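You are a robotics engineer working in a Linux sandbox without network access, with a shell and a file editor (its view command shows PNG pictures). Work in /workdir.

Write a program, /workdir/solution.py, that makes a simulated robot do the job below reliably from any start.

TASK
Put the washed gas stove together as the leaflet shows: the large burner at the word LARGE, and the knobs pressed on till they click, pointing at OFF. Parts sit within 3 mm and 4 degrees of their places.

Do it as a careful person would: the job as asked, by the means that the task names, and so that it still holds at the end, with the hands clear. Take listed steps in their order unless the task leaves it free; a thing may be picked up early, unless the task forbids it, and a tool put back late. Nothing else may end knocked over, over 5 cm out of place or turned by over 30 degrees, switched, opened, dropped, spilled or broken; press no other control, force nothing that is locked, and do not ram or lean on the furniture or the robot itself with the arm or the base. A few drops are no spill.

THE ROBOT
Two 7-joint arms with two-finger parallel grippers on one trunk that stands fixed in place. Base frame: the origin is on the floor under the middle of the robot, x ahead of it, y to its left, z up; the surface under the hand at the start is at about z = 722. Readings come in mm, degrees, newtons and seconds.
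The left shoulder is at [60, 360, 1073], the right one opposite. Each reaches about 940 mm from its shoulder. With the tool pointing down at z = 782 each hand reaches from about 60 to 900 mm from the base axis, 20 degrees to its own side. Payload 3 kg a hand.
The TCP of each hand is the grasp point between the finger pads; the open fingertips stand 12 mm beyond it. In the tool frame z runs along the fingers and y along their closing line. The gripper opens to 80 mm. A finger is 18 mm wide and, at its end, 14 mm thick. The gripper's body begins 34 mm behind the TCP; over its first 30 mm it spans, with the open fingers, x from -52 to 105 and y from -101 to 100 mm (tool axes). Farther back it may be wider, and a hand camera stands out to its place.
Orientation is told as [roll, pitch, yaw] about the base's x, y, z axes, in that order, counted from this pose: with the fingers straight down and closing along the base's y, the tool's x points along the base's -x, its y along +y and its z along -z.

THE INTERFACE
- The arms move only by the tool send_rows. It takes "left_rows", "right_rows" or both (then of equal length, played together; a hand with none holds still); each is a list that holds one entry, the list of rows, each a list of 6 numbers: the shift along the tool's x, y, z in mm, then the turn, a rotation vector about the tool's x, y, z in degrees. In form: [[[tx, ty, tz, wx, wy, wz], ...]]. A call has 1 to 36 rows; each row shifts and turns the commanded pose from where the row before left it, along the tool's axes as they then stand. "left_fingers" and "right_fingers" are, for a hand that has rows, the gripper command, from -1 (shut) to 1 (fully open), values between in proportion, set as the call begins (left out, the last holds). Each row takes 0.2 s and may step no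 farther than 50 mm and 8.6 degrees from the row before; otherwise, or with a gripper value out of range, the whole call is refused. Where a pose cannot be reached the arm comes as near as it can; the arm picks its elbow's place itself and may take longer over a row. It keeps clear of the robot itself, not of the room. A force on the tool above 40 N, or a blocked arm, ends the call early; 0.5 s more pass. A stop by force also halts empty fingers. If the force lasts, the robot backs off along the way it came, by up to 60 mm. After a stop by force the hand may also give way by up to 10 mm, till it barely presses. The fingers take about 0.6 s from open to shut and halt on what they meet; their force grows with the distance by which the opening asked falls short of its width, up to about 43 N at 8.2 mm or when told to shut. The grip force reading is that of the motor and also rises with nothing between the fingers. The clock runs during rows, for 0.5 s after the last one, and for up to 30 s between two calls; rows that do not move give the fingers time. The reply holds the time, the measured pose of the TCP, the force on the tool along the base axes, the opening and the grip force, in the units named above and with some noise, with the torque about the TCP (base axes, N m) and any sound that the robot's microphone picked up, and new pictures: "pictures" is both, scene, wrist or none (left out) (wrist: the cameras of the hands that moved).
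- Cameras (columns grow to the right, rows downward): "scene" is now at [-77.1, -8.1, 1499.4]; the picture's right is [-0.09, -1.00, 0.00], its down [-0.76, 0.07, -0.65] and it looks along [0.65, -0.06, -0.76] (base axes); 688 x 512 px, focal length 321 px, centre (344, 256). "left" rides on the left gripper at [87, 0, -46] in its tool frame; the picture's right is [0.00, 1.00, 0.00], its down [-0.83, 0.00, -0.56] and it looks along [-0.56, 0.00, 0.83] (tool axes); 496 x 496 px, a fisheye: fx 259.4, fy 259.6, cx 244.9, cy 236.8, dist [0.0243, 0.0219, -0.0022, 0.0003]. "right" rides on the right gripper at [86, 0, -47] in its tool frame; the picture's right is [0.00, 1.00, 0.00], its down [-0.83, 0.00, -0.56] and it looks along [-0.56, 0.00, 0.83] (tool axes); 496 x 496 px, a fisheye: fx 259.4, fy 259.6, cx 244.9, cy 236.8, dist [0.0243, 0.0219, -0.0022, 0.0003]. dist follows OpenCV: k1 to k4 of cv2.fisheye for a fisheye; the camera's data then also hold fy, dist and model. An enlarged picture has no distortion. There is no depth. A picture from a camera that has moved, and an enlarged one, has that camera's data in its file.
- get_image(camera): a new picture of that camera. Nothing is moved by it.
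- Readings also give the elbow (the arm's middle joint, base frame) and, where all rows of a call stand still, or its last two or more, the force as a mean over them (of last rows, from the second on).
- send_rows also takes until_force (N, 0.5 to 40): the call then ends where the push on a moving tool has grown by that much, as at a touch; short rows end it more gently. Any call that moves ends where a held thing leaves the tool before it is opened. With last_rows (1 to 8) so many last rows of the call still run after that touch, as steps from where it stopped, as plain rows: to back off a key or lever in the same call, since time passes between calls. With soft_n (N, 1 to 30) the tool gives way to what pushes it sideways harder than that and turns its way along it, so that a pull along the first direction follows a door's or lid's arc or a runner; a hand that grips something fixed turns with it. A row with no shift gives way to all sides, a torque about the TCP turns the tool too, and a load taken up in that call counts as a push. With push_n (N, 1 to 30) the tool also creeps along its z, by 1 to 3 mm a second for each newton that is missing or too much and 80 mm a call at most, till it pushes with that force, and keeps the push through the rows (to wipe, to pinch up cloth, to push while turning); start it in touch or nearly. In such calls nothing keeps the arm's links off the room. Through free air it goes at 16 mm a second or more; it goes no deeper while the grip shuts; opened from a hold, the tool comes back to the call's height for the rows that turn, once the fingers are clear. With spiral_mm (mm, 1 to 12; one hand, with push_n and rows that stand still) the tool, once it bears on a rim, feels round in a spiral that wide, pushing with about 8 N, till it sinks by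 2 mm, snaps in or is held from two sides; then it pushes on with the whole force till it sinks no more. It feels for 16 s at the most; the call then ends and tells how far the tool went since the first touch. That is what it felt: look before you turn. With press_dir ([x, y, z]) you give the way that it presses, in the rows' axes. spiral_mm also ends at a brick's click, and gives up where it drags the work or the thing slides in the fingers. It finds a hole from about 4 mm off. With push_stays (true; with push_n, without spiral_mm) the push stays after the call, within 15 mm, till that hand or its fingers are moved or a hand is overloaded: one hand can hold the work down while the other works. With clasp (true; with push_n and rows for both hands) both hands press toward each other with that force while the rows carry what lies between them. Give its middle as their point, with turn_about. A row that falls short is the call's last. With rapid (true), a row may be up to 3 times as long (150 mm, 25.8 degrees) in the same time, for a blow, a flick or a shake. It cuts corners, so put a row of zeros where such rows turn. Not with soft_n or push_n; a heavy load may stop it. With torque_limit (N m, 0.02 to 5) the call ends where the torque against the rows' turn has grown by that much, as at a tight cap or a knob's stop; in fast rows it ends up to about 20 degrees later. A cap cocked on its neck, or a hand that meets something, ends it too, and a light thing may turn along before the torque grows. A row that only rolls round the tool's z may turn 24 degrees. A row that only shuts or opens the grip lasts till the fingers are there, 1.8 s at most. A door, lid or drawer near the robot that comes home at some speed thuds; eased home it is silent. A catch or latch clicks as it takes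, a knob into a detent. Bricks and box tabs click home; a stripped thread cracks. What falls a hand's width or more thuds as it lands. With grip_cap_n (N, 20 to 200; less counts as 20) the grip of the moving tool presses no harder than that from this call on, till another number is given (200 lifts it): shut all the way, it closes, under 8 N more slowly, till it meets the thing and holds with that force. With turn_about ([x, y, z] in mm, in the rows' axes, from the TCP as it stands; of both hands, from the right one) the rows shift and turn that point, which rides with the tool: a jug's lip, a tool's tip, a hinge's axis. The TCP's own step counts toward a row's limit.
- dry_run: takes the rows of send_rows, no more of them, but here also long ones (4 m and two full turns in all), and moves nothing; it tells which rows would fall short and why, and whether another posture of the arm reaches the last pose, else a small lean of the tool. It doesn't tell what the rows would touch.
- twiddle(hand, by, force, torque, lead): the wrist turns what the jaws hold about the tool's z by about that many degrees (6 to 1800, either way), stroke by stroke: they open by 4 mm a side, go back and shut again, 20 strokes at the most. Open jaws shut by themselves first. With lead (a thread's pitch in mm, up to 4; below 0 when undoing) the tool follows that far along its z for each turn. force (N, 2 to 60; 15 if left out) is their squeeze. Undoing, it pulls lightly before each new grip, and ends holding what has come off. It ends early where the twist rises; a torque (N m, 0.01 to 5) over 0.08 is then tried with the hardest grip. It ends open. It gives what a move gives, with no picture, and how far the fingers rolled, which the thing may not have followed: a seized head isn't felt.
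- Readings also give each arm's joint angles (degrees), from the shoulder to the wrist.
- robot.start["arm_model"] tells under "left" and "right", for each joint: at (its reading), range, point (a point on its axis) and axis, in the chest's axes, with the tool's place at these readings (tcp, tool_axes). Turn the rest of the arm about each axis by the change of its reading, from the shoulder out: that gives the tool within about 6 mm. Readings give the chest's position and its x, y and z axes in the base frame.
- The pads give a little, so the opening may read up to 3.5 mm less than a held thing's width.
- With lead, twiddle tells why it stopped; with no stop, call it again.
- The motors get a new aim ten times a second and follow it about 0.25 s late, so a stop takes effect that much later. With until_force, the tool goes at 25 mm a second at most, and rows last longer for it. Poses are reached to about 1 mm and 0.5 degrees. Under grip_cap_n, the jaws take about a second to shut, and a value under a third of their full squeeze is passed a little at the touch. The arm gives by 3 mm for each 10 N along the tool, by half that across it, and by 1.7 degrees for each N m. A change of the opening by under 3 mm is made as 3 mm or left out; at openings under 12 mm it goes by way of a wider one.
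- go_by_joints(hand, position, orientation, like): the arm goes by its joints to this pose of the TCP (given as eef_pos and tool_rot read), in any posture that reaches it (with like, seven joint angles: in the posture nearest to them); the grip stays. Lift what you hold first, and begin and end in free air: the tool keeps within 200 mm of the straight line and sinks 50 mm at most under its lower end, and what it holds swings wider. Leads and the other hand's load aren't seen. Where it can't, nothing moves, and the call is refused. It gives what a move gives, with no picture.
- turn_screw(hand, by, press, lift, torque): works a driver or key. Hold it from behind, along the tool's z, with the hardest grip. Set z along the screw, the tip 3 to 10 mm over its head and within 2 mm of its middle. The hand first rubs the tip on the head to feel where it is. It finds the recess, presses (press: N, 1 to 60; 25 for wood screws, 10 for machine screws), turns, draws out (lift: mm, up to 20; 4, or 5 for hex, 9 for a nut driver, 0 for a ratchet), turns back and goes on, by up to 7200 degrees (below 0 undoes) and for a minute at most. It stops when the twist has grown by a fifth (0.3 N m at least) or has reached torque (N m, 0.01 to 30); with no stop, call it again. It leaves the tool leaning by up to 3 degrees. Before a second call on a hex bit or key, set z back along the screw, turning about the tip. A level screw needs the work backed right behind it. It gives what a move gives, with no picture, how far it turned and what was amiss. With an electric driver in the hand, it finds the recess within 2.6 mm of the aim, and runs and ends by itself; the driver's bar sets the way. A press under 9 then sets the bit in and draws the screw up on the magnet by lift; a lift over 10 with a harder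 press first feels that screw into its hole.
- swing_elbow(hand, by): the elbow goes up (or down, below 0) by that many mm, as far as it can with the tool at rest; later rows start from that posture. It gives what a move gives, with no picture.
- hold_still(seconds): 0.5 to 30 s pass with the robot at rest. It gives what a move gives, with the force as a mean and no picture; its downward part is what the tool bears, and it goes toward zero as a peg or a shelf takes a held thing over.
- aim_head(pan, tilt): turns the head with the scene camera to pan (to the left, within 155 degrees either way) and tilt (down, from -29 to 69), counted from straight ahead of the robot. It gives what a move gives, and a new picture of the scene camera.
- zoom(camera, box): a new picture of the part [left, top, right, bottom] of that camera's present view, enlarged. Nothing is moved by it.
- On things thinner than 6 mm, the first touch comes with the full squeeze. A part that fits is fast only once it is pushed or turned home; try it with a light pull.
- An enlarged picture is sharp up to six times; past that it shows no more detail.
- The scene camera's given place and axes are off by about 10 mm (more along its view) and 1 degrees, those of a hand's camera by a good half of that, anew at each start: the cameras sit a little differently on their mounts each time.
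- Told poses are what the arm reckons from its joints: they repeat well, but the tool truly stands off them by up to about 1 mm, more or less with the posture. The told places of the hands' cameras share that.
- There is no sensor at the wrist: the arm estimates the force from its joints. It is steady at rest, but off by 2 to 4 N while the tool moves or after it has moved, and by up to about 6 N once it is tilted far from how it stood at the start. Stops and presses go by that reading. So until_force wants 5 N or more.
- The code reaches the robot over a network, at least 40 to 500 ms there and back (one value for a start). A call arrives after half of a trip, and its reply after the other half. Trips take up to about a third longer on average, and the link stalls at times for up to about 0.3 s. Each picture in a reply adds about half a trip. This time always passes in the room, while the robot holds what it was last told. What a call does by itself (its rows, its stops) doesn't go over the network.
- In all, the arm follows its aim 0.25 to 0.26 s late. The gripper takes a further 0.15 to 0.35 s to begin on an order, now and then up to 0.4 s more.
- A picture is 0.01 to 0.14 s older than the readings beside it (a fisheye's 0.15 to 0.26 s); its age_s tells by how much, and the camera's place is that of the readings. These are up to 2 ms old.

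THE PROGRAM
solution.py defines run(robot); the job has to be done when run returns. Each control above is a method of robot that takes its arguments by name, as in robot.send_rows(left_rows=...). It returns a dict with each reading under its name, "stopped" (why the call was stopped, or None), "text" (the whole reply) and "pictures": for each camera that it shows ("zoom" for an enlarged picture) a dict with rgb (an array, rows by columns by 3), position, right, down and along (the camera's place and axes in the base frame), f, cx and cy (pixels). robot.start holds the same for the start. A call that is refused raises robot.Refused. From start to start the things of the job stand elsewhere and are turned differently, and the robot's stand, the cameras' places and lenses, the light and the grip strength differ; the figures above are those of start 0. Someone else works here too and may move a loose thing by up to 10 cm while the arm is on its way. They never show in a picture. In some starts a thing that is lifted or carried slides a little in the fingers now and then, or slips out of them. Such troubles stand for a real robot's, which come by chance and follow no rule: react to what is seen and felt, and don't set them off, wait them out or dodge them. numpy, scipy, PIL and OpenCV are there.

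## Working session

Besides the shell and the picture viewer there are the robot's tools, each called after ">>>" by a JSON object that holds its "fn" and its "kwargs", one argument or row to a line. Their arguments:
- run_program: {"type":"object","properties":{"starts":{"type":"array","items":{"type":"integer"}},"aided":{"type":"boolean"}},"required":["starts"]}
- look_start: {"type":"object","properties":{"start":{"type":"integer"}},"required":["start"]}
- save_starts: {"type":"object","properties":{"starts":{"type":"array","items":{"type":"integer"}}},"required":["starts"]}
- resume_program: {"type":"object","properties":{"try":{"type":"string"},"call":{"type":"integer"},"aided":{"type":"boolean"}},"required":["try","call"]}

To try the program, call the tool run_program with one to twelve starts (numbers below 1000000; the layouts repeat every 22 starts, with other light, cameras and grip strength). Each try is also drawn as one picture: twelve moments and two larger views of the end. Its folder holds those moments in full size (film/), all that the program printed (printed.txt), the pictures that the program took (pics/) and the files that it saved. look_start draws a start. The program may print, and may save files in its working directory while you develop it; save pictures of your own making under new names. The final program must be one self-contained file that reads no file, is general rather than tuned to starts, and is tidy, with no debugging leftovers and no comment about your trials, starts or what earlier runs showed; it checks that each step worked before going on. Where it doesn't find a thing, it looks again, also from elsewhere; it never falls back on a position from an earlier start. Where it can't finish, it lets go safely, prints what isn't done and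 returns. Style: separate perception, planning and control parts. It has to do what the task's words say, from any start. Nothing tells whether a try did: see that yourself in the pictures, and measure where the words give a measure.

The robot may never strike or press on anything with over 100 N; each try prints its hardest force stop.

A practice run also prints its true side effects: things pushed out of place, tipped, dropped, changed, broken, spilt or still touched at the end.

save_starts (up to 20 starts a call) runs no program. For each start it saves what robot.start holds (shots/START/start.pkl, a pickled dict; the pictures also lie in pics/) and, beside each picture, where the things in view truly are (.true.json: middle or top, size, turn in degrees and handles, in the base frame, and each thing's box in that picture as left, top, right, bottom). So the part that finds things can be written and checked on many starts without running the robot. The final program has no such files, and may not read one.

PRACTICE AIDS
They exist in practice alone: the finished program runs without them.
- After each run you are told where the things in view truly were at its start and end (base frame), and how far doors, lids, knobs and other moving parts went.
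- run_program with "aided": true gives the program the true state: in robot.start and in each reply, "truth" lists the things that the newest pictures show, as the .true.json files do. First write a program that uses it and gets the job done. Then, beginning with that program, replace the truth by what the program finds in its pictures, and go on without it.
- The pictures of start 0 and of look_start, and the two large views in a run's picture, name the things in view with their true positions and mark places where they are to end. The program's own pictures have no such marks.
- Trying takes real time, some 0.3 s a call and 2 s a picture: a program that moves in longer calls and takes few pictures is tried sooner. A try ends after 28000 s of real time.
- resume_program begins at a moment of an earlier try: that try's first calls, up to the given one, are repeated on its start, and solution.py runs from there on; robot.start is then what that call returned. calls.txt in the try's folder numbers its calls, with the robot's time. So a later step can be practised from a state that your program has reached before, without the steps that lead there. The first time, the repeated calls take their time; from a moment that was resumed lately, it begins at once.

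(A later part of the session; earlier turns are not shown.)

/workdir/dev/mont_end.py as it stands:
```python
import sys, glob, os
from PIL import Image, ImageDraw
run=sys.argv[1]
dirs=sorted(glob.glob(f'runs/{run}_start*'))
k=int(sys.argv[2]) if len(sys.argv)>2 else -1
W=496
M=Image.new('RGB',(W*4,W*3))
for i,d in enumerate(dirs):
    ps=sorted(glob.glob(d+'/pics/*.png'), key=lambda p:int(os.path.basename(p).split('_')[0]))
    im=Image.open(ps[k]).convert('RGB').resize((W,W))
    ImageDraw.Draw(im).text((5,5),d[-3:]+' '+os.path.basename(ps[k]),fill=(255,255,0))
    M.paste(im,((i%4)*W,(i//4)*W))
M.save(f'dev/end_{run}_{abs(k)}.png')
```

View /workdir/dev/end_041_1.png

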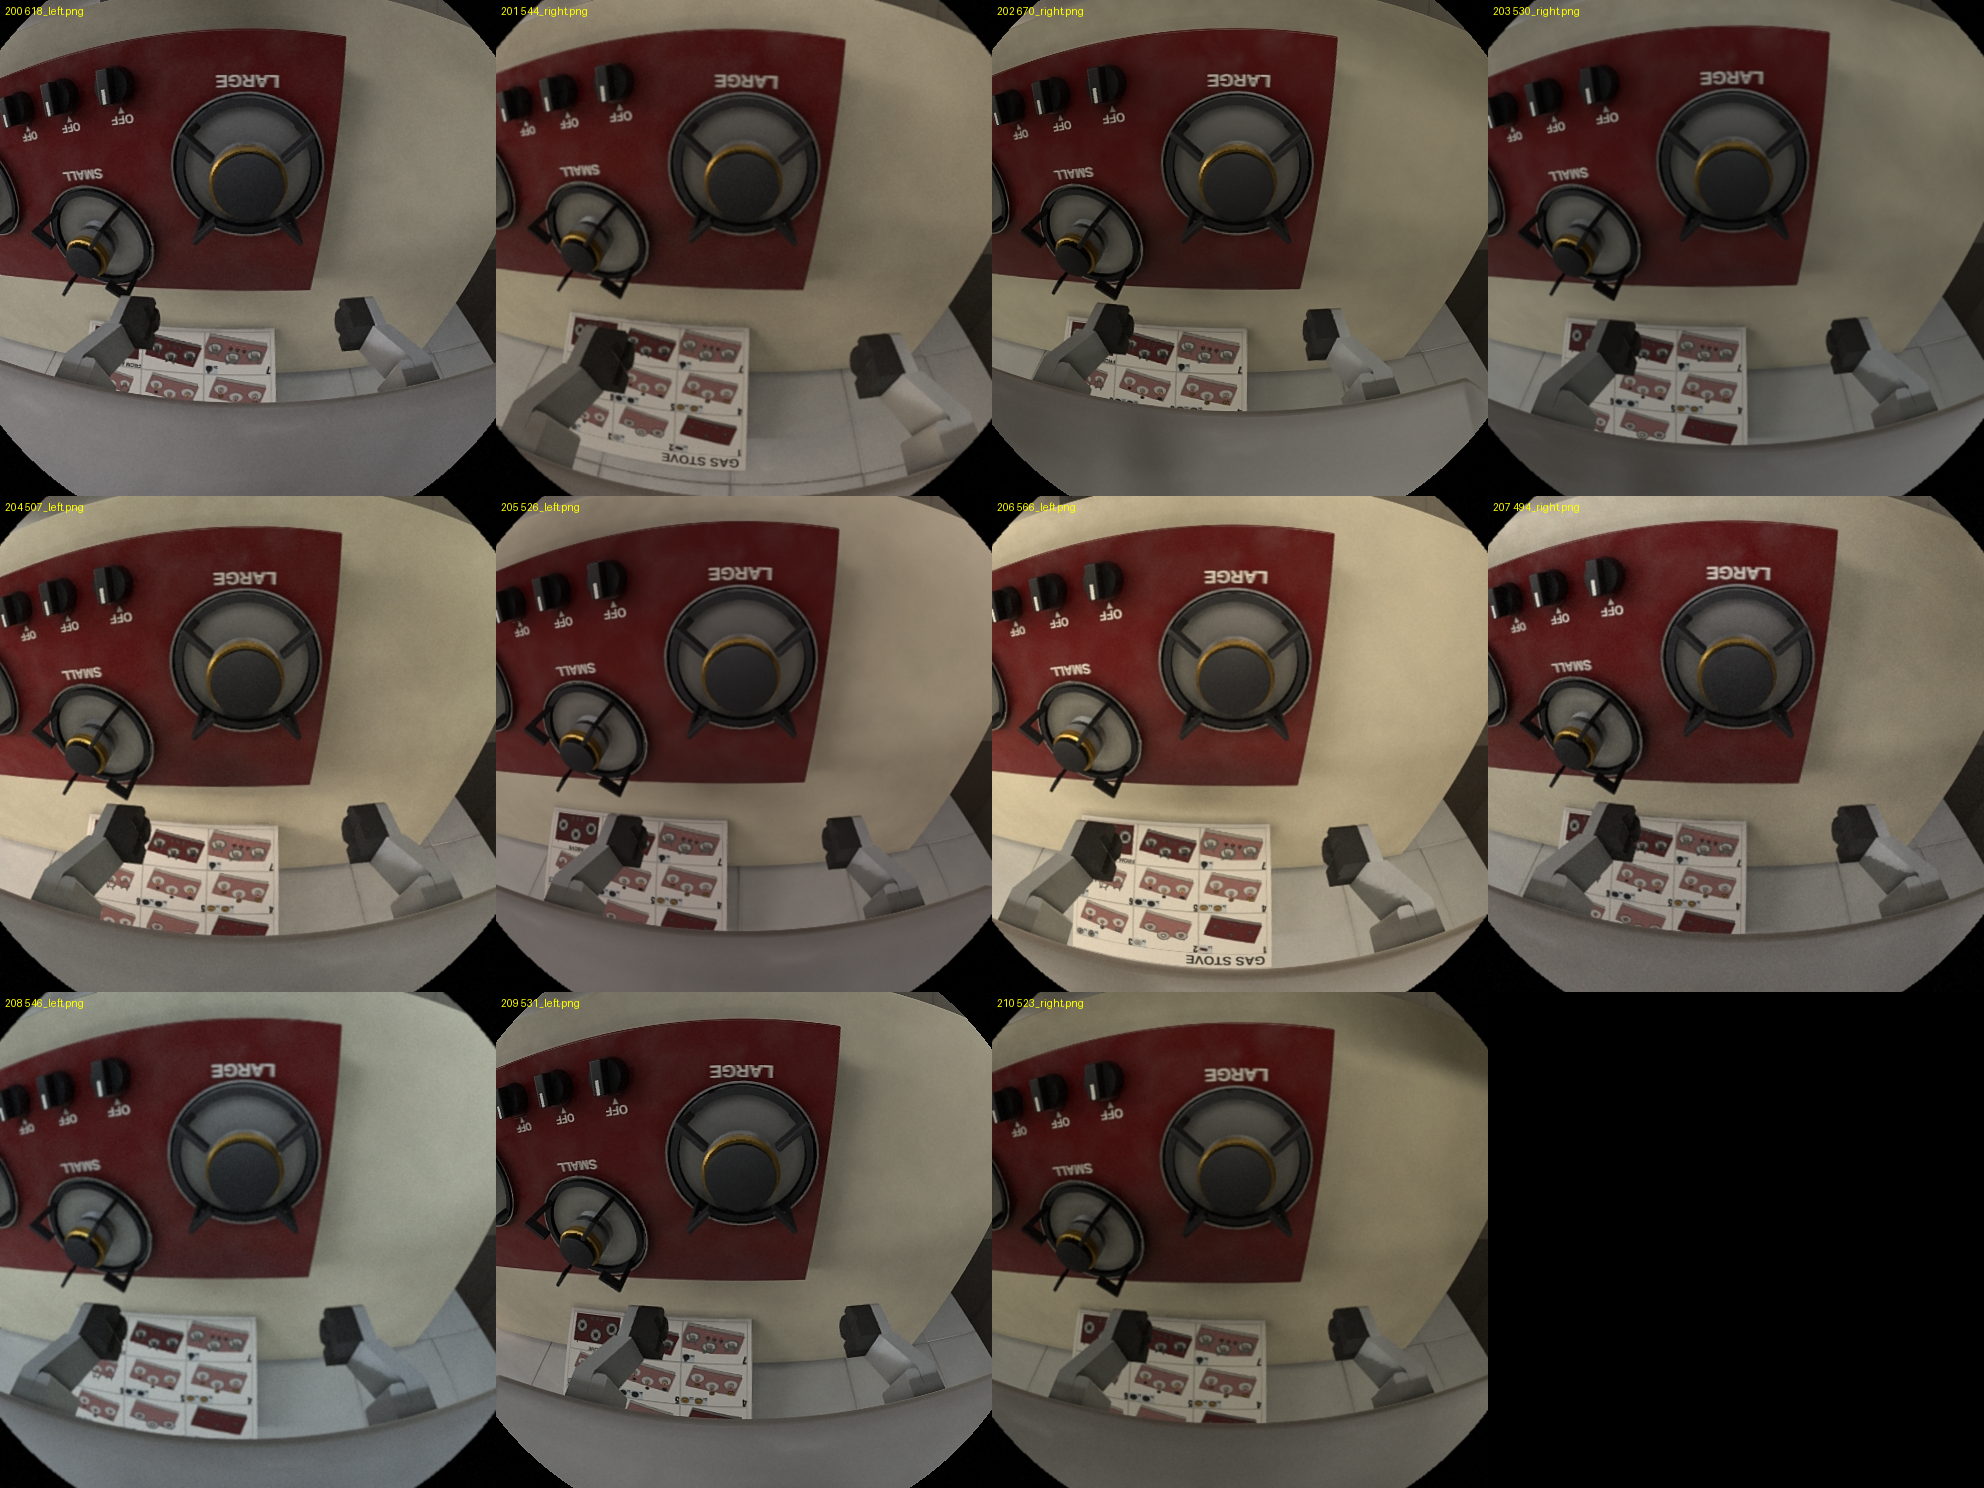

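>>> {"fn": "run_program", "kwargs": {
  "starts": [211,212,213,214,215,216,217,218,219,220,221]
}}

```text
start 211: the program ran to its end; ended at 918 s after 493 calls; force stops 0; side effects: none; picture: runs/042_start211/film.png
truly, at the start (base frame, mm): drip pan middle [333.0, 744.0, 724.0], turned 26.0 degrees; large burner base middle [722.0, 586.0, 733.0], turned -92.0 degrees; large flame ring middle [743.0, 296.0, 725.0], turned -90.0 degrees; large burner cap middle [556.0, 964.0, 725.0], turned -152.0 degrees; pan support middle [333.0, -44.0, 748.0], turned 107.0 degrees; drip pan middle [550.0, 756.0, 724.0], turned -85.0 degrees; small burner base middle [712.0, 477.0, 733.0], turned 179.0 degrees; small flame ring middle [704.0, 127.0, 725.0], turned 159.0 degrees; small burner cap middle [316.0, 928.0, 725.0], turned 148.0 degrees; pan support middle [571.0, -54.0, 748.0], turned 49.0 degrees; drip pan middle [744.0, 792.0, 724.0], turned 176.0 degrees; small burner base middle [730.0, 387.0, 733.0], turned 79.0 degrees; small flame ring middle [841.0, 65.0, 725.0], turned -12.0 degrees; small burner cap middle [430.0, 905.0, 725.0], turned -81.0 degrees; pan support middle [789.0, -116.0, 748.0], turned 27.0 degrees; stove knob middle [430.0, -179.0, 731.0], turned 4.0 degrees
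truly, at the end (base frame, mm): drip pan middle [459.0, 161.0, 796.0], turned -79.0 degrees; large burner base middle [458.0, 541.0, 807.0], turned 28.0 degrees; large flame ring middle [459.0, 541.0, 827.0], turned -75.0 degrees; large burner cap middle [458.0, 541.0, 836.0], turned 178.0 degrees; pan support middle [460.0, 542.0, 823.0], turned 180.0 degrees; drip pan middle [459.0, 542.0, 796.0], turned -100.0 degrees; small burner base middle [543.0, 351.0, 807.0], turned -76.0 degrees; small flame ring middle [459.0, 161.0, 827.0], turned -96.0 degrees; small burner cap middle [459.0, 161.0, 836.0], turned 57.0 degrees; pan support middle [543.0, 352.0, 823.0], turned 90.0 degrees; drip pan middle [543.0, 352.0, 796.0], turned 146.0 degrees; small burner base middle [459.0, 161.0, 807.0], turned 153.0 degrees; small flame ring middle [543.0, 352.0, 827.0], turned 138.0 degrees; small burner cap middle [543.0, 351.0, 836.0], turned -141.0 degrees; pan support middle [459.0, 162.0, 823.0], turned 90.0 degrees; stove knob middle [366.0, 286.0, 805.0], turned -90.0 degrees
Setback: the right arm can't reach a place to look from.
Setback: the right arm can't reach a place to look from.
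Setback: the right arm can't reach a place to look from.
Setback: the right camera couldn't be calibrated.
Setback: the right arm can't reach a place to look from.
Setback: the right arm can't reach a place to look from.
The stove is put together.

start 212: the program ran to its end; ended at 1068 s after 495 calls; force stops 0; side effects: none; picture: runs/042_start212/film.png
truly, at the start (base frame, mm): drip pan middle [563.0, 361.0, 737.0], turned -89.0 degrees; large burner base middle [897.0, 123.0, 746.0], turned -100.0 degrees; large flame ring middle [829.0, -132.0, 738.0], turned -76.0 degrees; large burner cap middle [566.0, 570.0, 738.0], turned 122.0 degrees; pan support middle [422.0, -388.0, 761.0], turned -94.0 degrees; drip pan middle [770.0, 322.0, 737.0], turned -101.0 degrees; small burner base middle [954.0, 236.0, 746.0], turned 63.0 degrees; small flame ring middle [829.0, -259.0, 738.0], turned -99.0 degrees; small burner cap middle [700.0, 503.0, 738.0], turned 90.0 degrees; pan support middle [580.0, -440.0, 761.0], turned -98.0 degrees; drip pan middle [976.0, 380.0, 737.0], turned 90.0 degrees; small burner base middle [877.0, 1.0, 746.0], turned 176.0 degrees; small flame ring middle [714.0, -407.0, 738.0], turned -87.0 degrees; small burner cap middle [862.0, 479.0, 738.0], turned 79.0 degrees; pan support middle [809.0, -586.0, 761.0], turned 161.0 degrees; stove knob middle [388.0, -634.0, 744.0], turned -171.0 degrees
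truly, at the end (base frame, mm): drip pan middle [663.0, -52.0, 809.0], turned -115.0 degrees; large burner base middle [614.0, 151.0, 820.0], turned -111.0 degrees; large flame ring middle [614.0, 151.0, 840.0], turned -57.0 degrees; large burner cap middle [614.0, 151.0, 849.0], turned 82.0 degrees; pan support middle [614.0, 150.0, 836.0], turned -10.0 degrees; drip pan middle [613.0, 150.0, 809.0], turned -108.0 degrees; small burner base middle [545.0, -223.0, 820.0], turned 23.0 degrees; small flame ring middle [663.0, -52.0, 840.0], turned -64.0 degrees; small burner cap middle [663.0, -51.0, 849.0], turned 34.0 degrees; pan support middle [664.0, -52.0, 836.0], turned -100.0 degrees; drip pan middle [545.0, -223.0, 809.0], turned 40.0 degrees; small burner base middle [663.0, -52.0, 820.0], turned 178.0 degrees; small flame ring middle [546.0, -223.0, 840.0], turned -158.0 degrees; small burner cap middle [546.0, -222.0, 849.0], turned 24.0 degrees; pan support middle [546.0, -223.0, 836.0], turned 170.0 degrees; stove knob middle [477.0, -83.0, 818.0], turned -100.0 degrees
The stove is put together.

start 213: the program ran to its end; ended at 1355 s after 641 calls; force stops 0; side effects: none; picture: runs/042_start213/film.png
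truly, at the start (base frame, mm): drip pan middle [509.0, 337.0, 726.0], turned 170.0 degrees; large burner base middle [854.0, 166.0, 735.0], turned 15.0 degrees; large flame ring middle [891.0, -474.0, 727.0], turned -152.0 degrees; large burner cap middle [600.0, 505.0, 727.0], turned -48.0 degrees; pan support middle [427.0, -499.0, 750.0], turned -112.0 degrees; drip pan middle [684.0, 268.0, 726.0], turned -90.0 degrees; small burner base middle [889.0, 45.0, 735.0], turned 160.0 degrees; small flame ring middle [858.0, -221.0, 727.0], turned -90.0 degrees; small burner cap middle [717.0, 509.0, 727.0], turned -153.0 degrees; pan support middle [614.0, -551.0, 750.0], turned -104.0 degrees; drip pan middle [982.0, 342.0, 726.0], turned 42.0 degrees; small burner base middle [984.0, 110.0, 735.0], turned -76.0 degrees; small flame ring middle [804.0, -316.0, 727.0], turned 101.0 degrees; small burner cap middle [749.0, 401.0, 727.0], turned -109.0 degrees; pan support middle [814.0, -662.0, 750.0], turned -167.0 degrees; stove knob middle [415.0, -694.0, 733.0], turned 126.0 degrees
truly, at the end (base frame, mm): drip pan middle [656.0, -115.0, 798.0], turned 134.0 degrees; large burner base middle [587.0, 81.0, 809.0], turned 10.0 degrees; large flame ring middle [587.0, 81.0, 829.0], turned -112.0 degrees; large burner cap middle [587.0, 82.0, 838.0], turned -97.0 degrees; pan support middle [556.0, -297.0, 825.0], turned -95.0 degrees; drip pan middle [587.0, 82.0, 798.0], turned -109.0 degrees; small burner base middle [656.0, -115.0, 809.0], turned 137.0 degrees; small flame ring middle [656.0, -114.0, 829.0], turned 131.0 degrees; small burner cap middle [556.0, -297.0, 838.0], turned -38.0 degrees; pan support middle [588.0, 81.0, 825.0], turned 85.0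 degrees; drip pan middle [555.0, -297.0, 798.0], turned -6.0 degrees; small burner base middle [556.0, -297.0, 809.0], turned -102.0 degrees; small flame ring middle [555.0, -297.0, 829.0], turned -9.0 degrees; small burner cap middle [657.0, -114.0, 838.0], turned -159.0 degrees; pan support middle [656.0, -115.0, 825.0], turned -94.0 degrees; stove knob middle [485.0, -35.0, 807.0], turned -95.0 degrees
Setback: the left arm was stopped (stopped in row 7 (left hand): the held thing left the tool; the commanded pose is now the measured one).
Setback: the right arm was stopped (stopped in row 4 (right hand): the held thing left the tool; the commanded pose is now the measured one).
Setback: the right arm was stopped (stopped in row 10 (right hand): the held thing left the tool; the commanded pose is now the measured one).
The pan support at the middle burner needs centring.
The stove is put together.

start 214: the program ran to its end; ended at 1149 s after 596 calls; force stops 1, the hardest at 50 N; side effects: none; picture: runs/042_start214/film.png
truly, at the start (base frame, mm): drip pan middle [292.0, 498.0, 719.0], turned 6.0 degrees; large burner base middle [722.0, 366.0, 728.0], turned -24.0 degrees; large flame ring middle [762.0, -22.0, 720.0], turned -49.0 degrees; large burner cap middle [326.0, 641.0, 720.0], turned 73.0 degrees; pan support middle [446.0, -353.0, 743.0], turned -165.0 degrees; drip pan middle [500.0, 455.0, 719.0], turned -83.0 degrees; small burner base middle [729.0, 190.0, 728.0], turned 74.0 degrees; small flame ring middle [777.0, -344.0, 720.0], turned -168.0 degrees; small burner cap middle [583.0, 646.0, 720.0], turned -46.0 degrees; pan support middle [644.0, -344.0, 743.0], turned -65.0 degrees; drip pan middle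 [775.0, 591.0, 719.0], turned -155.0 degrees; small burner base middle [773.0, -132.0, 728.0], turned -84.0 degrees; small flame ring middle [843.0, -219.0, 720.0], turned -178.0 degrees; small burner cap middle [455.0, 590.0, 720.0], turned 55.0 degrees; pan support middle [914.0, -400.0, 743.0], turned -1.0 degrees; stove knob middle [417.0, -496.0, 726.0], turned 67.0 degrees
truly, at the end (base frame, mm): drip pan middle [501.0, -147.0, 791.0], turned -61.0 degrees; large burner base middle [444.0, 229.0, 802.0], turned -45.0 degrees; large flame ring middle [445.0, 229.0, 822.0], turned -86.0 degrees; large burner cap middle [445.0, 229.0, 831.0], turned 24.0 degrees; pan support middle [501.0, -147.0, 818.0], turned -172.0 degrees; drip pan middle [445.0, 229.0, 791.0], turned -119.0 degrees; small burner base middle [500.0, -146.0, 802.0], turned 112.0 degrees; small flame ring middle [500.0, -146.0, 822.0], turned -144.0 degrees; small burner cap middle [557.0, 55.0, 831.0], turned -112.0 degrees; pan support middle [558.0, 54.0, 818.0], turned -82.0 degrees; drip pan middle [558.0, 54.0, 791.0], turned 154.0 degrees; small burner base middle [557.0, 55.0, 802.0], turned -151.0 degrees; small flame ring middle [557.0, 55.0, 822.0], turned -155.0 degrees; small burner cap middle [500.0, -147.0, 831.0], turned -26.0 degrees; pan support middle [445.0, 229.0, 818.0], turned 98.0 degrees; stove knob middle [372.0, 92.0, 800.0], turned -81.0 degrees
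Setback: the hand met something on its way to the drip pan.
Setback: the left arm was stopped (stopped in row 10 (left hand): the held thing left the tool; the commanded pose is now the measured one).
Setback: the right arm was stopped (stopped in row 23 (right hand): the held thing left the tool; the commanded pose is now the measured one).
Setback: the right arm was stopped (stopped in row 23 (right hand): the held thing left the tool; the commanded pose is now the measured one).
The stove is put together.

start 215: the program ran to its end; ended at 879 s after 468 calls; force stops 0; side effects: none; picture: runs/042_start215/film.png
truly, at the start (base frame, mm): drip pan middle [393.0, 420.0, 732.0], turned -80.0 degrees; large burner base middle [704.0, 335.0, 741.0], turned 70.0 degrees; large flame ring middle [763.0, 48.0, 733.0], turned 65.0 degrees; large burner cap middle [545.0, 439.0, 733.0], turned -2.0 degrees; pan support middle [454.0, -359.0, 756.0], turned 161.0 degrees; drip pan middle [668.0, 694.0, 732.0], turned -40.0 degrees; small burner base middle [704.0, 231.0, 741.0], turned -72.0 degrees; small flame ring middle [773.0, -50.0, 733.0], turned -70.0 degrees; small burner cap middle [489.0, 573.0, 733.0], turned 167.0 degrees; pan support middle [669.0, -341.0, 756.0], turned -150.0 degrees; drip pan middle [724.0, 481.0, 732.0], turned -80.0 degrees; small burner base middle [724.0, 145.0, 741.0], turned -93.0 degrees; small flame ring middle [791.0, -160.0, 733.0], turned 106.0 degrees; small burner cap middle [232.0, 497.0, 733.0], turned -67.0 degrees; pan support middle [943.0, -236.0, 756.0], turned -168.0 degrees; stove knob middle [457.0, -569.0, 739.0], turned -118.0 degrees
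truly, at the end (base frame, mm): drip pan middle [522.0, -136.0, 804.0], turned -130.0 degrees; large burner base middle [457.0, 237.0, 816.0], turned 140.0 degrees; large flame ring middle [458.0, 238.0, 835.0], turned 74.0 degrees; large burner cap middle [458.0, 239.0, 844.0], turned -22.0 degrees; pan support middle [522.0, -136.0, 831.0], turned -170.0 degrees; drip pan middle [457.0, 238.0, 804.0], turned -91.0 degrees; small burner base middle [572.0, 66.0, 816.0], turned 13.0 degrees; small flame ring middle [572.0, 66.0, 835.0], turned -90.0 degrees; small burner cap middle [523.0, -135.0, 844.0], turned 102.0 degrees; pan support middle [572.0, 65.0, 831.0], turned -170.0 degrees; drip pan middle [573.0, 65.0, 804.0], turned -115.0 degrees; small burner base middle [522.0, -137.0, 816.0], turned -23.0 degrees; small flame ring middle [522.0, -136.0, 835.0], turned 116.0 degrees; small burner cap middle [572.0, 66.0, 844.0], turned -131.0 degrees; pan support middle [457.0, 239.0, 831.0], turned -79.0 degrees; stove knob middle [398.0, 35.0, 813.0], turned -80.0 degrees
The stove is put together.

start 216: the program ran to its end; ended at 879 s after 479 calls; force stops 0; side effects: none; picture: runs/042_start216/film.png
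truly, at the start (base frame, mm): drip pan middle [351.0, 407.0, 737.0], turned -97.0 degrees; large burner base middle [744.0, 245.0, 746.0], turned -91.0 degrees; large flame ring middle [730.0, -84.0, 738.0], turned -97.0 degrees; large burner cap middle [321.0, 550.0, 738.0], turned 115.0 degrees; pan support middle [366.0, -446.0, 761.0], turned 173.0 degrees; drip pan middle [588.0, 374.0, 737.0], turned -98.0 degrees; small burner base middle [697.0, 109.0, 746.0], turned -154.0 degrees; small flame ring middle [733.0, -178.0, 738.0], turned -87.0 degrees; small burner cap middle [419.0, 547.0, 738.0], turned -159.0 degrees; pan support middle [575.0, -414.0, 761.0], turned -91.0 degrees; drip pan middle [801.0, 408.0, 737.0], turned 44.0 degrees; small burner base middle [737.0, 18.0, 746.0], turned -79.0 degrees; small flame ring middle [744.0, -272.0, 738.0], turned -95.0 degrees; small burner cap middle [473.0, 627.0, 738.0], turned -48.0 degrees; pan support middle [809.0, -485.0, 761.0], turned 152.0 degrees; stove knob middle [318.0, -623.0, 744.0], turned -71.0 degrees
truly, at the end (base frame, mm): drip pan middle [528.0, -17.0, 809.0], turned -140.0 degrees; large burner base middle [440.0, 172.0, 820.0], turned -120.0 degrees; large flame ring middle [440.0, 173.0, 840.0], turned -36.0 degrees; large burner cap middle [440.0, 173.0, 849.0], turned 56.0 degrees; pan support middle [440.0, 174.0, 836.0], turned -89.0 degrees; drip pan middle [440.0, 173.0, 809.0], turned -127.0 degrees; small burner base middle [528.0, -17.0, 820.0], turned -93.0 degrees; small flame ring middle [446.0, -207.0, 840.0], turned -87.0 degrees; small burner cap middle [528.0, -16.0, 849.0], turned 142.0 degrees; pan support middle [446.0, -208.0, 836.0], turned -90.0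 degrees; drip pan middle [446.0, -207.0, 809.0], turned -15.0 degrees; small burner base middle [445.0, -207.0, 820.0], turned -153.0 degrees; small flame ring middle [528.0, -16.0, 840.0], turned -49.0 degrees; small burner cap middle [445.0, -207.0, 849.0], turned -137.0 degrees; pan support middle [529.0, -16.0, 836.0], turned -179.0 degrees; stove knob middle [352.0, -84.0, 818.0], turned -90.0 degrees
Setback: the right arm was stopped (stopped in row 17 (right hand): the held thing left the tool; the commanded pose is now the measured one).
The stove is put together.

start 217: the program ran to its end; ended at 837 s after 427 calls; force stops 0; side effects: none; picture: runs/042_start217/film.png
truly, at the start (base frame, mm): drip pan middle [462.0, 267.0, 729.0], turned -99.0 degrees; large burner base middle [820.0, 93.0, 738.0], turned -106.0 degrees; large flame ring middle [734.0, -237.0, 730.0], turned -110.0 degrees; large burner cap middle [417.0, 416.0, 730.0], turned -178.0 degrees; pan support middle [341.0, -489.0, 753.0], turned -105.0 degrees; drip pan middle [635.0, 258.0, 729.0], turned -8.0 degrees; small burner base middle [768.0, -8.0, 738.0], turned -75.0 degrees; small flame ring middle [719.0, -326.0, 730.0], turned -98.0 degrees; small burner cap middle [618.0, 468.0, 730.0], turned -95.0 degrees; pan support middle [556.0, -533.0, 753.0], turned -106.0 degrees; drip pan middle [902.0, 329.0, 729.0], turned 97.0 degrees; small burner base middle [726.0, -137.0, 738.0], turned 83.0 degrees; small flame ring middle [755.0, -461.0, 730.0], turned -163.0 degrees; small burner cap middle [594.0, 392.0, 730.0], turned -105.0 degrees; pan support middle [767.0, -619.0, 753.0], turned 139.0 degrees; stove knob middle [285.0, -614.0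, 736.0], turned -83.0 degrees
truly, at the end (base frame, mm): drip pan middle [505.0, 56.0, 801.0], turned -123.0 degrees; large burner base middle [505.0, 56.0, 812.0], turned -115.0 degrees; large flame ring middle [505.0, 56.0, 832.0], turned -164.0 degrees; large burner cap middle [505.0, 57.0, 841.0], turned 128.0 degrees; pan support middle [505.0, 56.0, 828.0], turned -8.0 degrees; drip pan middle [560.0, -144.0, 801.0], turned -47.0 degrees; small burner base middle [448.0, -319.0, 812.0], turned -158.0 degrees; small flame ring middle [448.0, -319.0, 832.0], turned 119.0 degrees; small burner cap middle [448.0, -318.0, 841.0], turned -163.0 degrees; pan support middle [448.0, -319.0, 828.0], turned -98.0 degrees; drip pan middle [448.0, -319.0, 801.0], turned 43.0 degrees; small burner base middle [560.0, -145.0, 812.0], turned -15.0 degrees; small flame ring middle [561.0, -144.0, 832.0], turned -127.0 degrees; small burner cap middle [561.0, -144.0, 841.0], turned -158.0 degrees; pan support middle [561.0, -144.0, 828.0], turned 171.0 degrees; stove knob middle [376.0, -181.0, 810.0], turned -99.0 degrees
The stove is put together.

start 218: the program ran to its end; ended at 1022 s after 511 calls; force stops 0; side effects: none; picture: runs/042_start218/film.png
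truly, at the start (base frame, mm): drip pan middle [365.0, 480.0, 736.0], turned -174.0 degrees; large burner base middle [803.0, 388.0, 746.0], turned -56.0 degrees; large flame ring middle [808.0, 45.0, 738.0], turned -60.0 degrees; large burner cap middle [645.0, 710.0, 737.0], turned -71.0 degrees; pan support middle [478.0, -335.0, 760.0], turned -78.0 degrees; drip pan middle [589.0, 528.0, 736.0], turned -69.0 degrees; small burner base middle [783.0, 266.0, 746.0], turned 78.0 degrees; small flame ring middle [876.0, -221.0, 738.0], turned -141.0 degrees; small burner cap middle [284.0, 593.0, 737.0], turned 166.0 degrees; pan support middle [668.0, -371.0, 760.0], turned -3.0 degrees; drip pan middle [814.0, 632.0, 736.0], turned -121.0 degrees; small burner base middle [801.0, 150.0, 746.0], turned -75.0 degrees; small flame ring middle [820.0, -134.0, 738.0], turned -97.0 degrees; small burner cap middle [410.0, 728.0, 737.0], turned 81.0 degrees; pan support middle [905.0, -358.0, 760.0], turned 4.0 degrees; stove knob middle [420.0, -459.0, 744.0], turned -161.0 degrees
truly, at the end (base frame, mm): drip pan middle [537.0, -94.0, 808.0], turned 117.0 degrees; large burner base middle [495.0, 282.0, 820.0], turned -67.0 degrees; large flame ring middle [495.0, 283.0, 840.0], turned -42.0 degrees; large burner cap middle [495.0, 283.0, 848.0], turned -109.0 degrees; pan support middle [602.0, 102.0, 835.0], turned -84.0 degrees; drip pan middle [601.0, 103.0, 808.0], turned -105.0 degrees; small burner base middle [537.0, -95.0, 820.0], turned 22.0 degrees; small flame ring middle [536.0, -94.0, 840.0], turned -134.0 degrees; small burner cap middle [536.0, -94.0, 848.0], turned 82.0 degrees; pan support middle [537.0, -95.0, 835.0], turned 6.0 degrees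; drip pan middle [496.0, 283.0, 808.0], turned -145.0 degrees; small burner base middle [600.0, 103.0, 820.0], turned -129.0 degrees; small flame ring middle [601.0, 103.0, 840.0], turned -150.0 degrees; small burner cap middle [600.0, 104.0, 848.0], turned 12.0 degrees; pan support middle [496.0, 284.0, 835.0], turned 96.0 degrees; stove knob middle [417.0, 149.0, 818.0], turned -83.0 degrees
Setback: the right arm was stopped (stopped in row 8 (right hand): the held thing left the tool; the commanded pose is now the measured one).
The stove is put together.

start 219: the program ran to its end; ended at 983 s after 441 calls; force stops 0; side effects: none; picture: runs/042_start219/film.png
truly, at the start (base frame, mm): drip pan middle [397.0, 472.0, 734.0], turned -79.0 degrees; large burner base middle [768.0, 355.0, 744.0], turned -10.0 degrees; large flame ring middle [785.0, 23.0, 736.0], turned -178.0 degrees; large burner cap middle [691.0, 652.0, 736.0], turned -170.0 degrees; pan support middle [455.0, -327.0, 758.0], turned -92.0 degrees; drip pan middle [619.0, 494.0, 734.0], turned -73.0 degrees; small burner base middle [787.0, 213.0, 744.0], turned -46.0 degrees; small flame ring middle [778.0, -60.0, 736.0], turned -78.0 degrees; small burner cap middle [535.0, 645.0, 736.0], turned -32.0 degrees; pan support middle [654.0, -337.0, 758.0], turned -81.0 degrees; drip pan middle [825.0, 518.0, 734.0], turned 81.0 degrees; small burner base middle [760.0, 117.0, 744.0], turned 109.0 degrees; small flame ring middle [808.0, -150.0, 736.0], turned -154.0 degrees; small burner cap middle [364.0, 639.0, 736.0], turned -8.0 degrees; pan support middle [935.0, -331.0, 758.0], turned -7.0 degrees; stove knob middle [511.0, -451.0, 742.0], turned 86.0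 degrees
truly, at the end (base frame, mm): drip pan middle [518.0, -134.0, 806.0], turned -150.0 degrees; large burner base middle [488.0, 245.0, 818.0], turned -20.0 degrees; large flame ring middle [488.0, 245.0, 838.0], turned -159.0 degrees; large burner cap middle [488.0, 244.0, 847.0], turned 149.0 degrees; pan support middle [518.0, -134.0, 833.0], turned -86.0 degrees; drip pan middle [489.0, 246.0, 806.0], turned -98.0 degrees; small burner base middle [518.0, -133.0, 818.0], turned -102.0 degrees; small flame ring middle [519.0, -133.0, 838.0], turned 166.0 degrees; small burner cap middle [519.0, -133.0, 847.0], turned -117.0 degrees; pan support middle [587.0, 62.0, 833.0], turned -86.0 degrees; drip pan middle [588.0, 62.0, 806.0], turned 41.0 degrees; small burner base middle [588.0, 63.0, 818.0], turned -171.0 degrees; small flame ring middle [588.0, 63.0, 838.0], turned -119.0 degrees; small burner cap middle [588.0, 62.0, 847.0], turned -79.0 degrees; pan support middle [488.0, 247.0, 833.0], turned 94.0 degrees; stove knob middle [407.0, 114.0, 816.0], turned -86.0 degrees
The stove is put together.

start 220: the program ran to its end; ended at 904 s after 478 calls; force stops 0; side effects: none; picture: runs/042_start220/film.png
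truly, at the start (base frame, mm): drip pan middle [380.0, 336.0, 723.0], turned -90.0 degrees; large burner base middle [799.0, 230.0, 732.0], turned -93.0 degrees; large flame ring middle [763.0, -74.0, 724.0], turned 156.0 degrees; large burner cap middle [529.0, 562.0, 724.0], turned 88.0 degrees; pan support middle [400.0, -453.0, 747.0], turned -147.0 degrees; drip pan middle [592.0, 419.0, 723.0], turned -179.0 degrees; small burner base middle [793.0, 132.0, 732.0], turned -97.0 degrees; small flame ring middle [824.0, -207.0, 724.0], turned -114.0 degrees; small burner cap middle [436.0, 478.0, 724.0], turned -20.0 degrees; pan support middle [611.0, -476.0, 747.0], turned -78.0 degrees; drip pan middle [814.0, 434.0, 723.0], turned 16.0 degrees; small burner base middle [792.0, 39.0, 732.0], turned -96.0 degrees; small flame ring middle [921.0, -224.0, 724.0], turned -14.0 degrees; small burner cap middle [626.0, 600.0, 724.0], turned -106.0 degrees; pan support middle [810.0, -479.0, 747.0], turned -154.0 degrees; stove knob middle [363.0, -636.0, 730.0], turned -96.0 degrees
truly, at the end (base frame, mm): drip pan middle [490.0, 150.0, 795.0], turned -118.0 degrees; large burner base middle [491.0, 150.0, 806.0], turned -135.0 degrees; large flame ring middle [491.0, 150.0, 826.0], turned 98.0 degrees; large burner cap middle [490.0, 150.0, 835.0], turned 45.0 degrees; pan support middle [583.0, -36.0, 822.0], turned -88.0 degrees; drip pan middle [582.0, -37.0, 795.0], turned 139.0 degrees; small burner base middle [504.0, -229.0, 806.0], turned -170.0 degrees; small flame ring middle [505.0, -230.0, 826.0], turned -112.0 degrees; small burner cap middle [582.0, -37.0, 835.0], turned -77.0 degrees; pan support middle [504.0, -229.0, 822.0], turned -88.0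 degrees; drip pan middle [505.0, -230.0, 795.0], turned -42.0 degrees; small burner base middle [582.0, -37.0, 806.0], turned -109.0 degrees; small flame ring middle [582.0, -36.0, 826.0], turned 2.0 degrees; small burner cap middle [505.0, -230.0, 835.0], turned -178.0 degrees; pan support middle [490.0, 151.0, 822.0], turned -88.0 degrees; stove knob middle [405.0, -44.0, 804.0], turned -88.0 degrees
Setback: the small flame ring wouldn't slide nearer.
The stove is put together.

start 221: the program ran to its end; ended at 1535 s after 655 calls; force stops 0; side effects: none; picture: runs/042_start221/film.png
truly, at the start (base frame, mm): drip pan middle [365.0, 328.0, 728.0], turned -80.0 degrees; large burner base middle [748.0, 285.0, 738.0], turned 104.0 degrees; large flame ring middle [806.0, -31.0, 730.0], turned -75.0 degrees; large burner cap middle [397.0, 499.0, 730.0], turned 169.0 degrees; pan support middle [483.0, -428.0, 752.0], turned -95.0 degrees; drip pan middle [567.0, 367.0, 728.0], turned -75.0 degrees; small burner base middle [733.0, 170.0, 738.0], turned -52.0 degrees; small flame ring middle [796.0, -134.0, 730.0], turned 60.0 degrees; small burner cap middle [464.0, 604.0, 730.0], turned -98.0 degrees; pan support middle [672.0, -395.0, 752.0], turned -76.0 degrees; drip pan middle [791.0, 477.0, 728.0], turned -160.0 degrees; small burner base middle [750.0, 75.0, 738.0], turned -90.0 degrees; small flame ring middle [850.0, -214.0, 730.0], turned -92.0 degrees; small burner cap middle [569.0, 518.0, 730.0], turned -140.0 degrees; pan support middle [878.0, -453.0, 752.0], turned -161.0 degrees; stove knob middle [450.0, -591.0, 736.0], turned -83.0 degrees
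truly, at the end (base frame, mm): drip pan middle [484.0, 152.0, 800.0], turned -174.0 degrees; large burner base middle [483.0, 153.0, 812.0], turned 29.0 degrees; large flame ring middle [484.0, 153.0, 832.0], turned -50.0 degrees; large burner cap middle [484.0, 153.0, 841.0], turned 119.0 degrees; pan support middle [548.0, -222.0, 827.0], turned -81.0 degrees; drip pan middle [548.0, -222.0, 800.0], turned -126.0 degrees; small burner base middle [547.0, -222.0, 812.0], turned 17.0 degrees; small flame ring middle [547.0, -222.0, 832.0], turned -47.0 degrees; small burner cap middle [599.0, -21.0, 841.0], turned -163.0 degrees; pan support middle [599.0, -20.0, 827.0], turned -81.0 degrees; drip pan middle [599.0, -21.0, 800.0], turned -177.0 degrees; small burner base middle [599.0, -21.0, 812.0], turned -20.0 degrees; small flame ring middle [599.0, -21.0, 832.0], turned 143.0 degrees; small burner cap middle [547.0, -221.0, 841.0], turned 159.0 degrees; pan support middle [485.0, 152.0, 827.0], turned -81.0 degrees; stove knob middle [425.0, -50.0, 810.0], turned -80.0 degrees
Setback: the left arm was stopped (stopped in row 4 (left hand): the held thing left the tool; the commanded pose is now the measured one).
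Setback: the left arm was stopped (stopped in row 21 (left hand): the held thing left the tool; the commanded pose is now the measured one).
Setback: the left arm was stopped (stopped in row 12 (left hand): the held thing left the tool; the commanded pose is now the measured one).
Setback: the right arm was stopped (stopped in row 4 (right hand): the held thing left the tool; the commanded pose is now the measured one).
Setback: the right arm was stopped (stopped in row 30 (right hand): the held thing left the tool; the commanded pose is now the measured one).
The stove is put together.
```

```bash
cd /workdir && python3 dev/mont_end.py 042 -1; for d in runs/041_* runs/042_*; do echo "$d $(grep -c 'left the tool' $d/printed.txt) $(grep -v 'left the tool' $d/printed.txt | sort | uniq -c | tr '\n' ';' | tr -s ' ')"; done; head -c 600 runs/042_start214/calls.txt; grep -n -i "force\|stopp" runs/042_start214/calls.txt | cut -c1-220 | head -40
```

```text
runs/041_start200 2  1 Setback: the right arm can't reach a place to look from.; 1 The stove is put together.;
runs/041_start201 0  1 Setback: the knob is no longer where it was seen.; 1 The stove is put together.;
runs/041_start202 3  1 The stove is put together.;
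runs/041_start203 1  1 The stove is put together.;
runs/041_start204 0  1 The stove is put together.;
runs/041_start205 0  1 The pan support at the middle burner needs centring.; 1 The stove is put together.;
runs/041_start206 1  1 Setback: the hand met something on its way to the small burner base.; 1 The stove is put together.;
runs/041_start207 0  1 The stove is put together.;
runs/041_start208 1  1 The pan support at the middle burner needs centring.; 1 The stove is put together.;
runs/041_start209 1  1 The stove is put together.;
runs/041_start210 1  1 The stove is put together.;
runs/042_start211 0  5 Setback: the right arm can't reach a place to look from.; 1 Setback: the right camera couldn't be calibrated.; 1 The stove is put together.;
runs/042_start212 0  1 The stove is put together.;
runs/042_start213 3  1 The pan support at the middle burner needs centring.; 1 The stove is put together.;
runs/042_start214 3  1 Setback: the hand met something on its way to the drip pan.; 1 The stove is put together.;
runs/042_start215 0  1 The stove is put together.;
runs/042_start216 1  1 The stove is put together.;
runs/042_start217 0  1 The stove is put together.;
runs/042_start218 1  1 The stove is put together.;
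runs/042_start219 0  1 The stove is put together.;
runs/042_start220 0  1 Setback: the small flame ring wouldn't slide nearer.; 1 The stove is put together.;
runs/042_start221 5  1 The stove is put together.;
1 4.2 s send_rows
2 8.7 s send_rows
3 9.8 s aim_head
4 10.1 s dry_run
5 16.1 s send_rows
6 16.3 s get_image
7 17.4 s zoom
8 17.6 s dry_run
9 20.1 s send_rows
10 20.2 s zoom
11 20.6 s dry_run
12 23.7 s send_rows
13 23.9 s zoom
14 24.2 s dry_run
15 26.5 s send_rows
16 26.6 s zoom
17 27.0 s dry_run
18 29.5 s send_rows
19 29.6 s zoom
20 30.1 s dry_run
21 34.1 s send_rows
22 34.3 s zoom
23 34.7 s dry_run
24 38.0 s send_rows
25 38.1 s zoom
26 38.5 s dry_run
27 41.4 s send_rows
28 41.5 s zoom
29 41.9 s dry_run
30 48.2 s send_rows
31 49.6 s send_rows
32 49.7 s get_image
33 50.2 s dry_run
34 53.0 s sen
```

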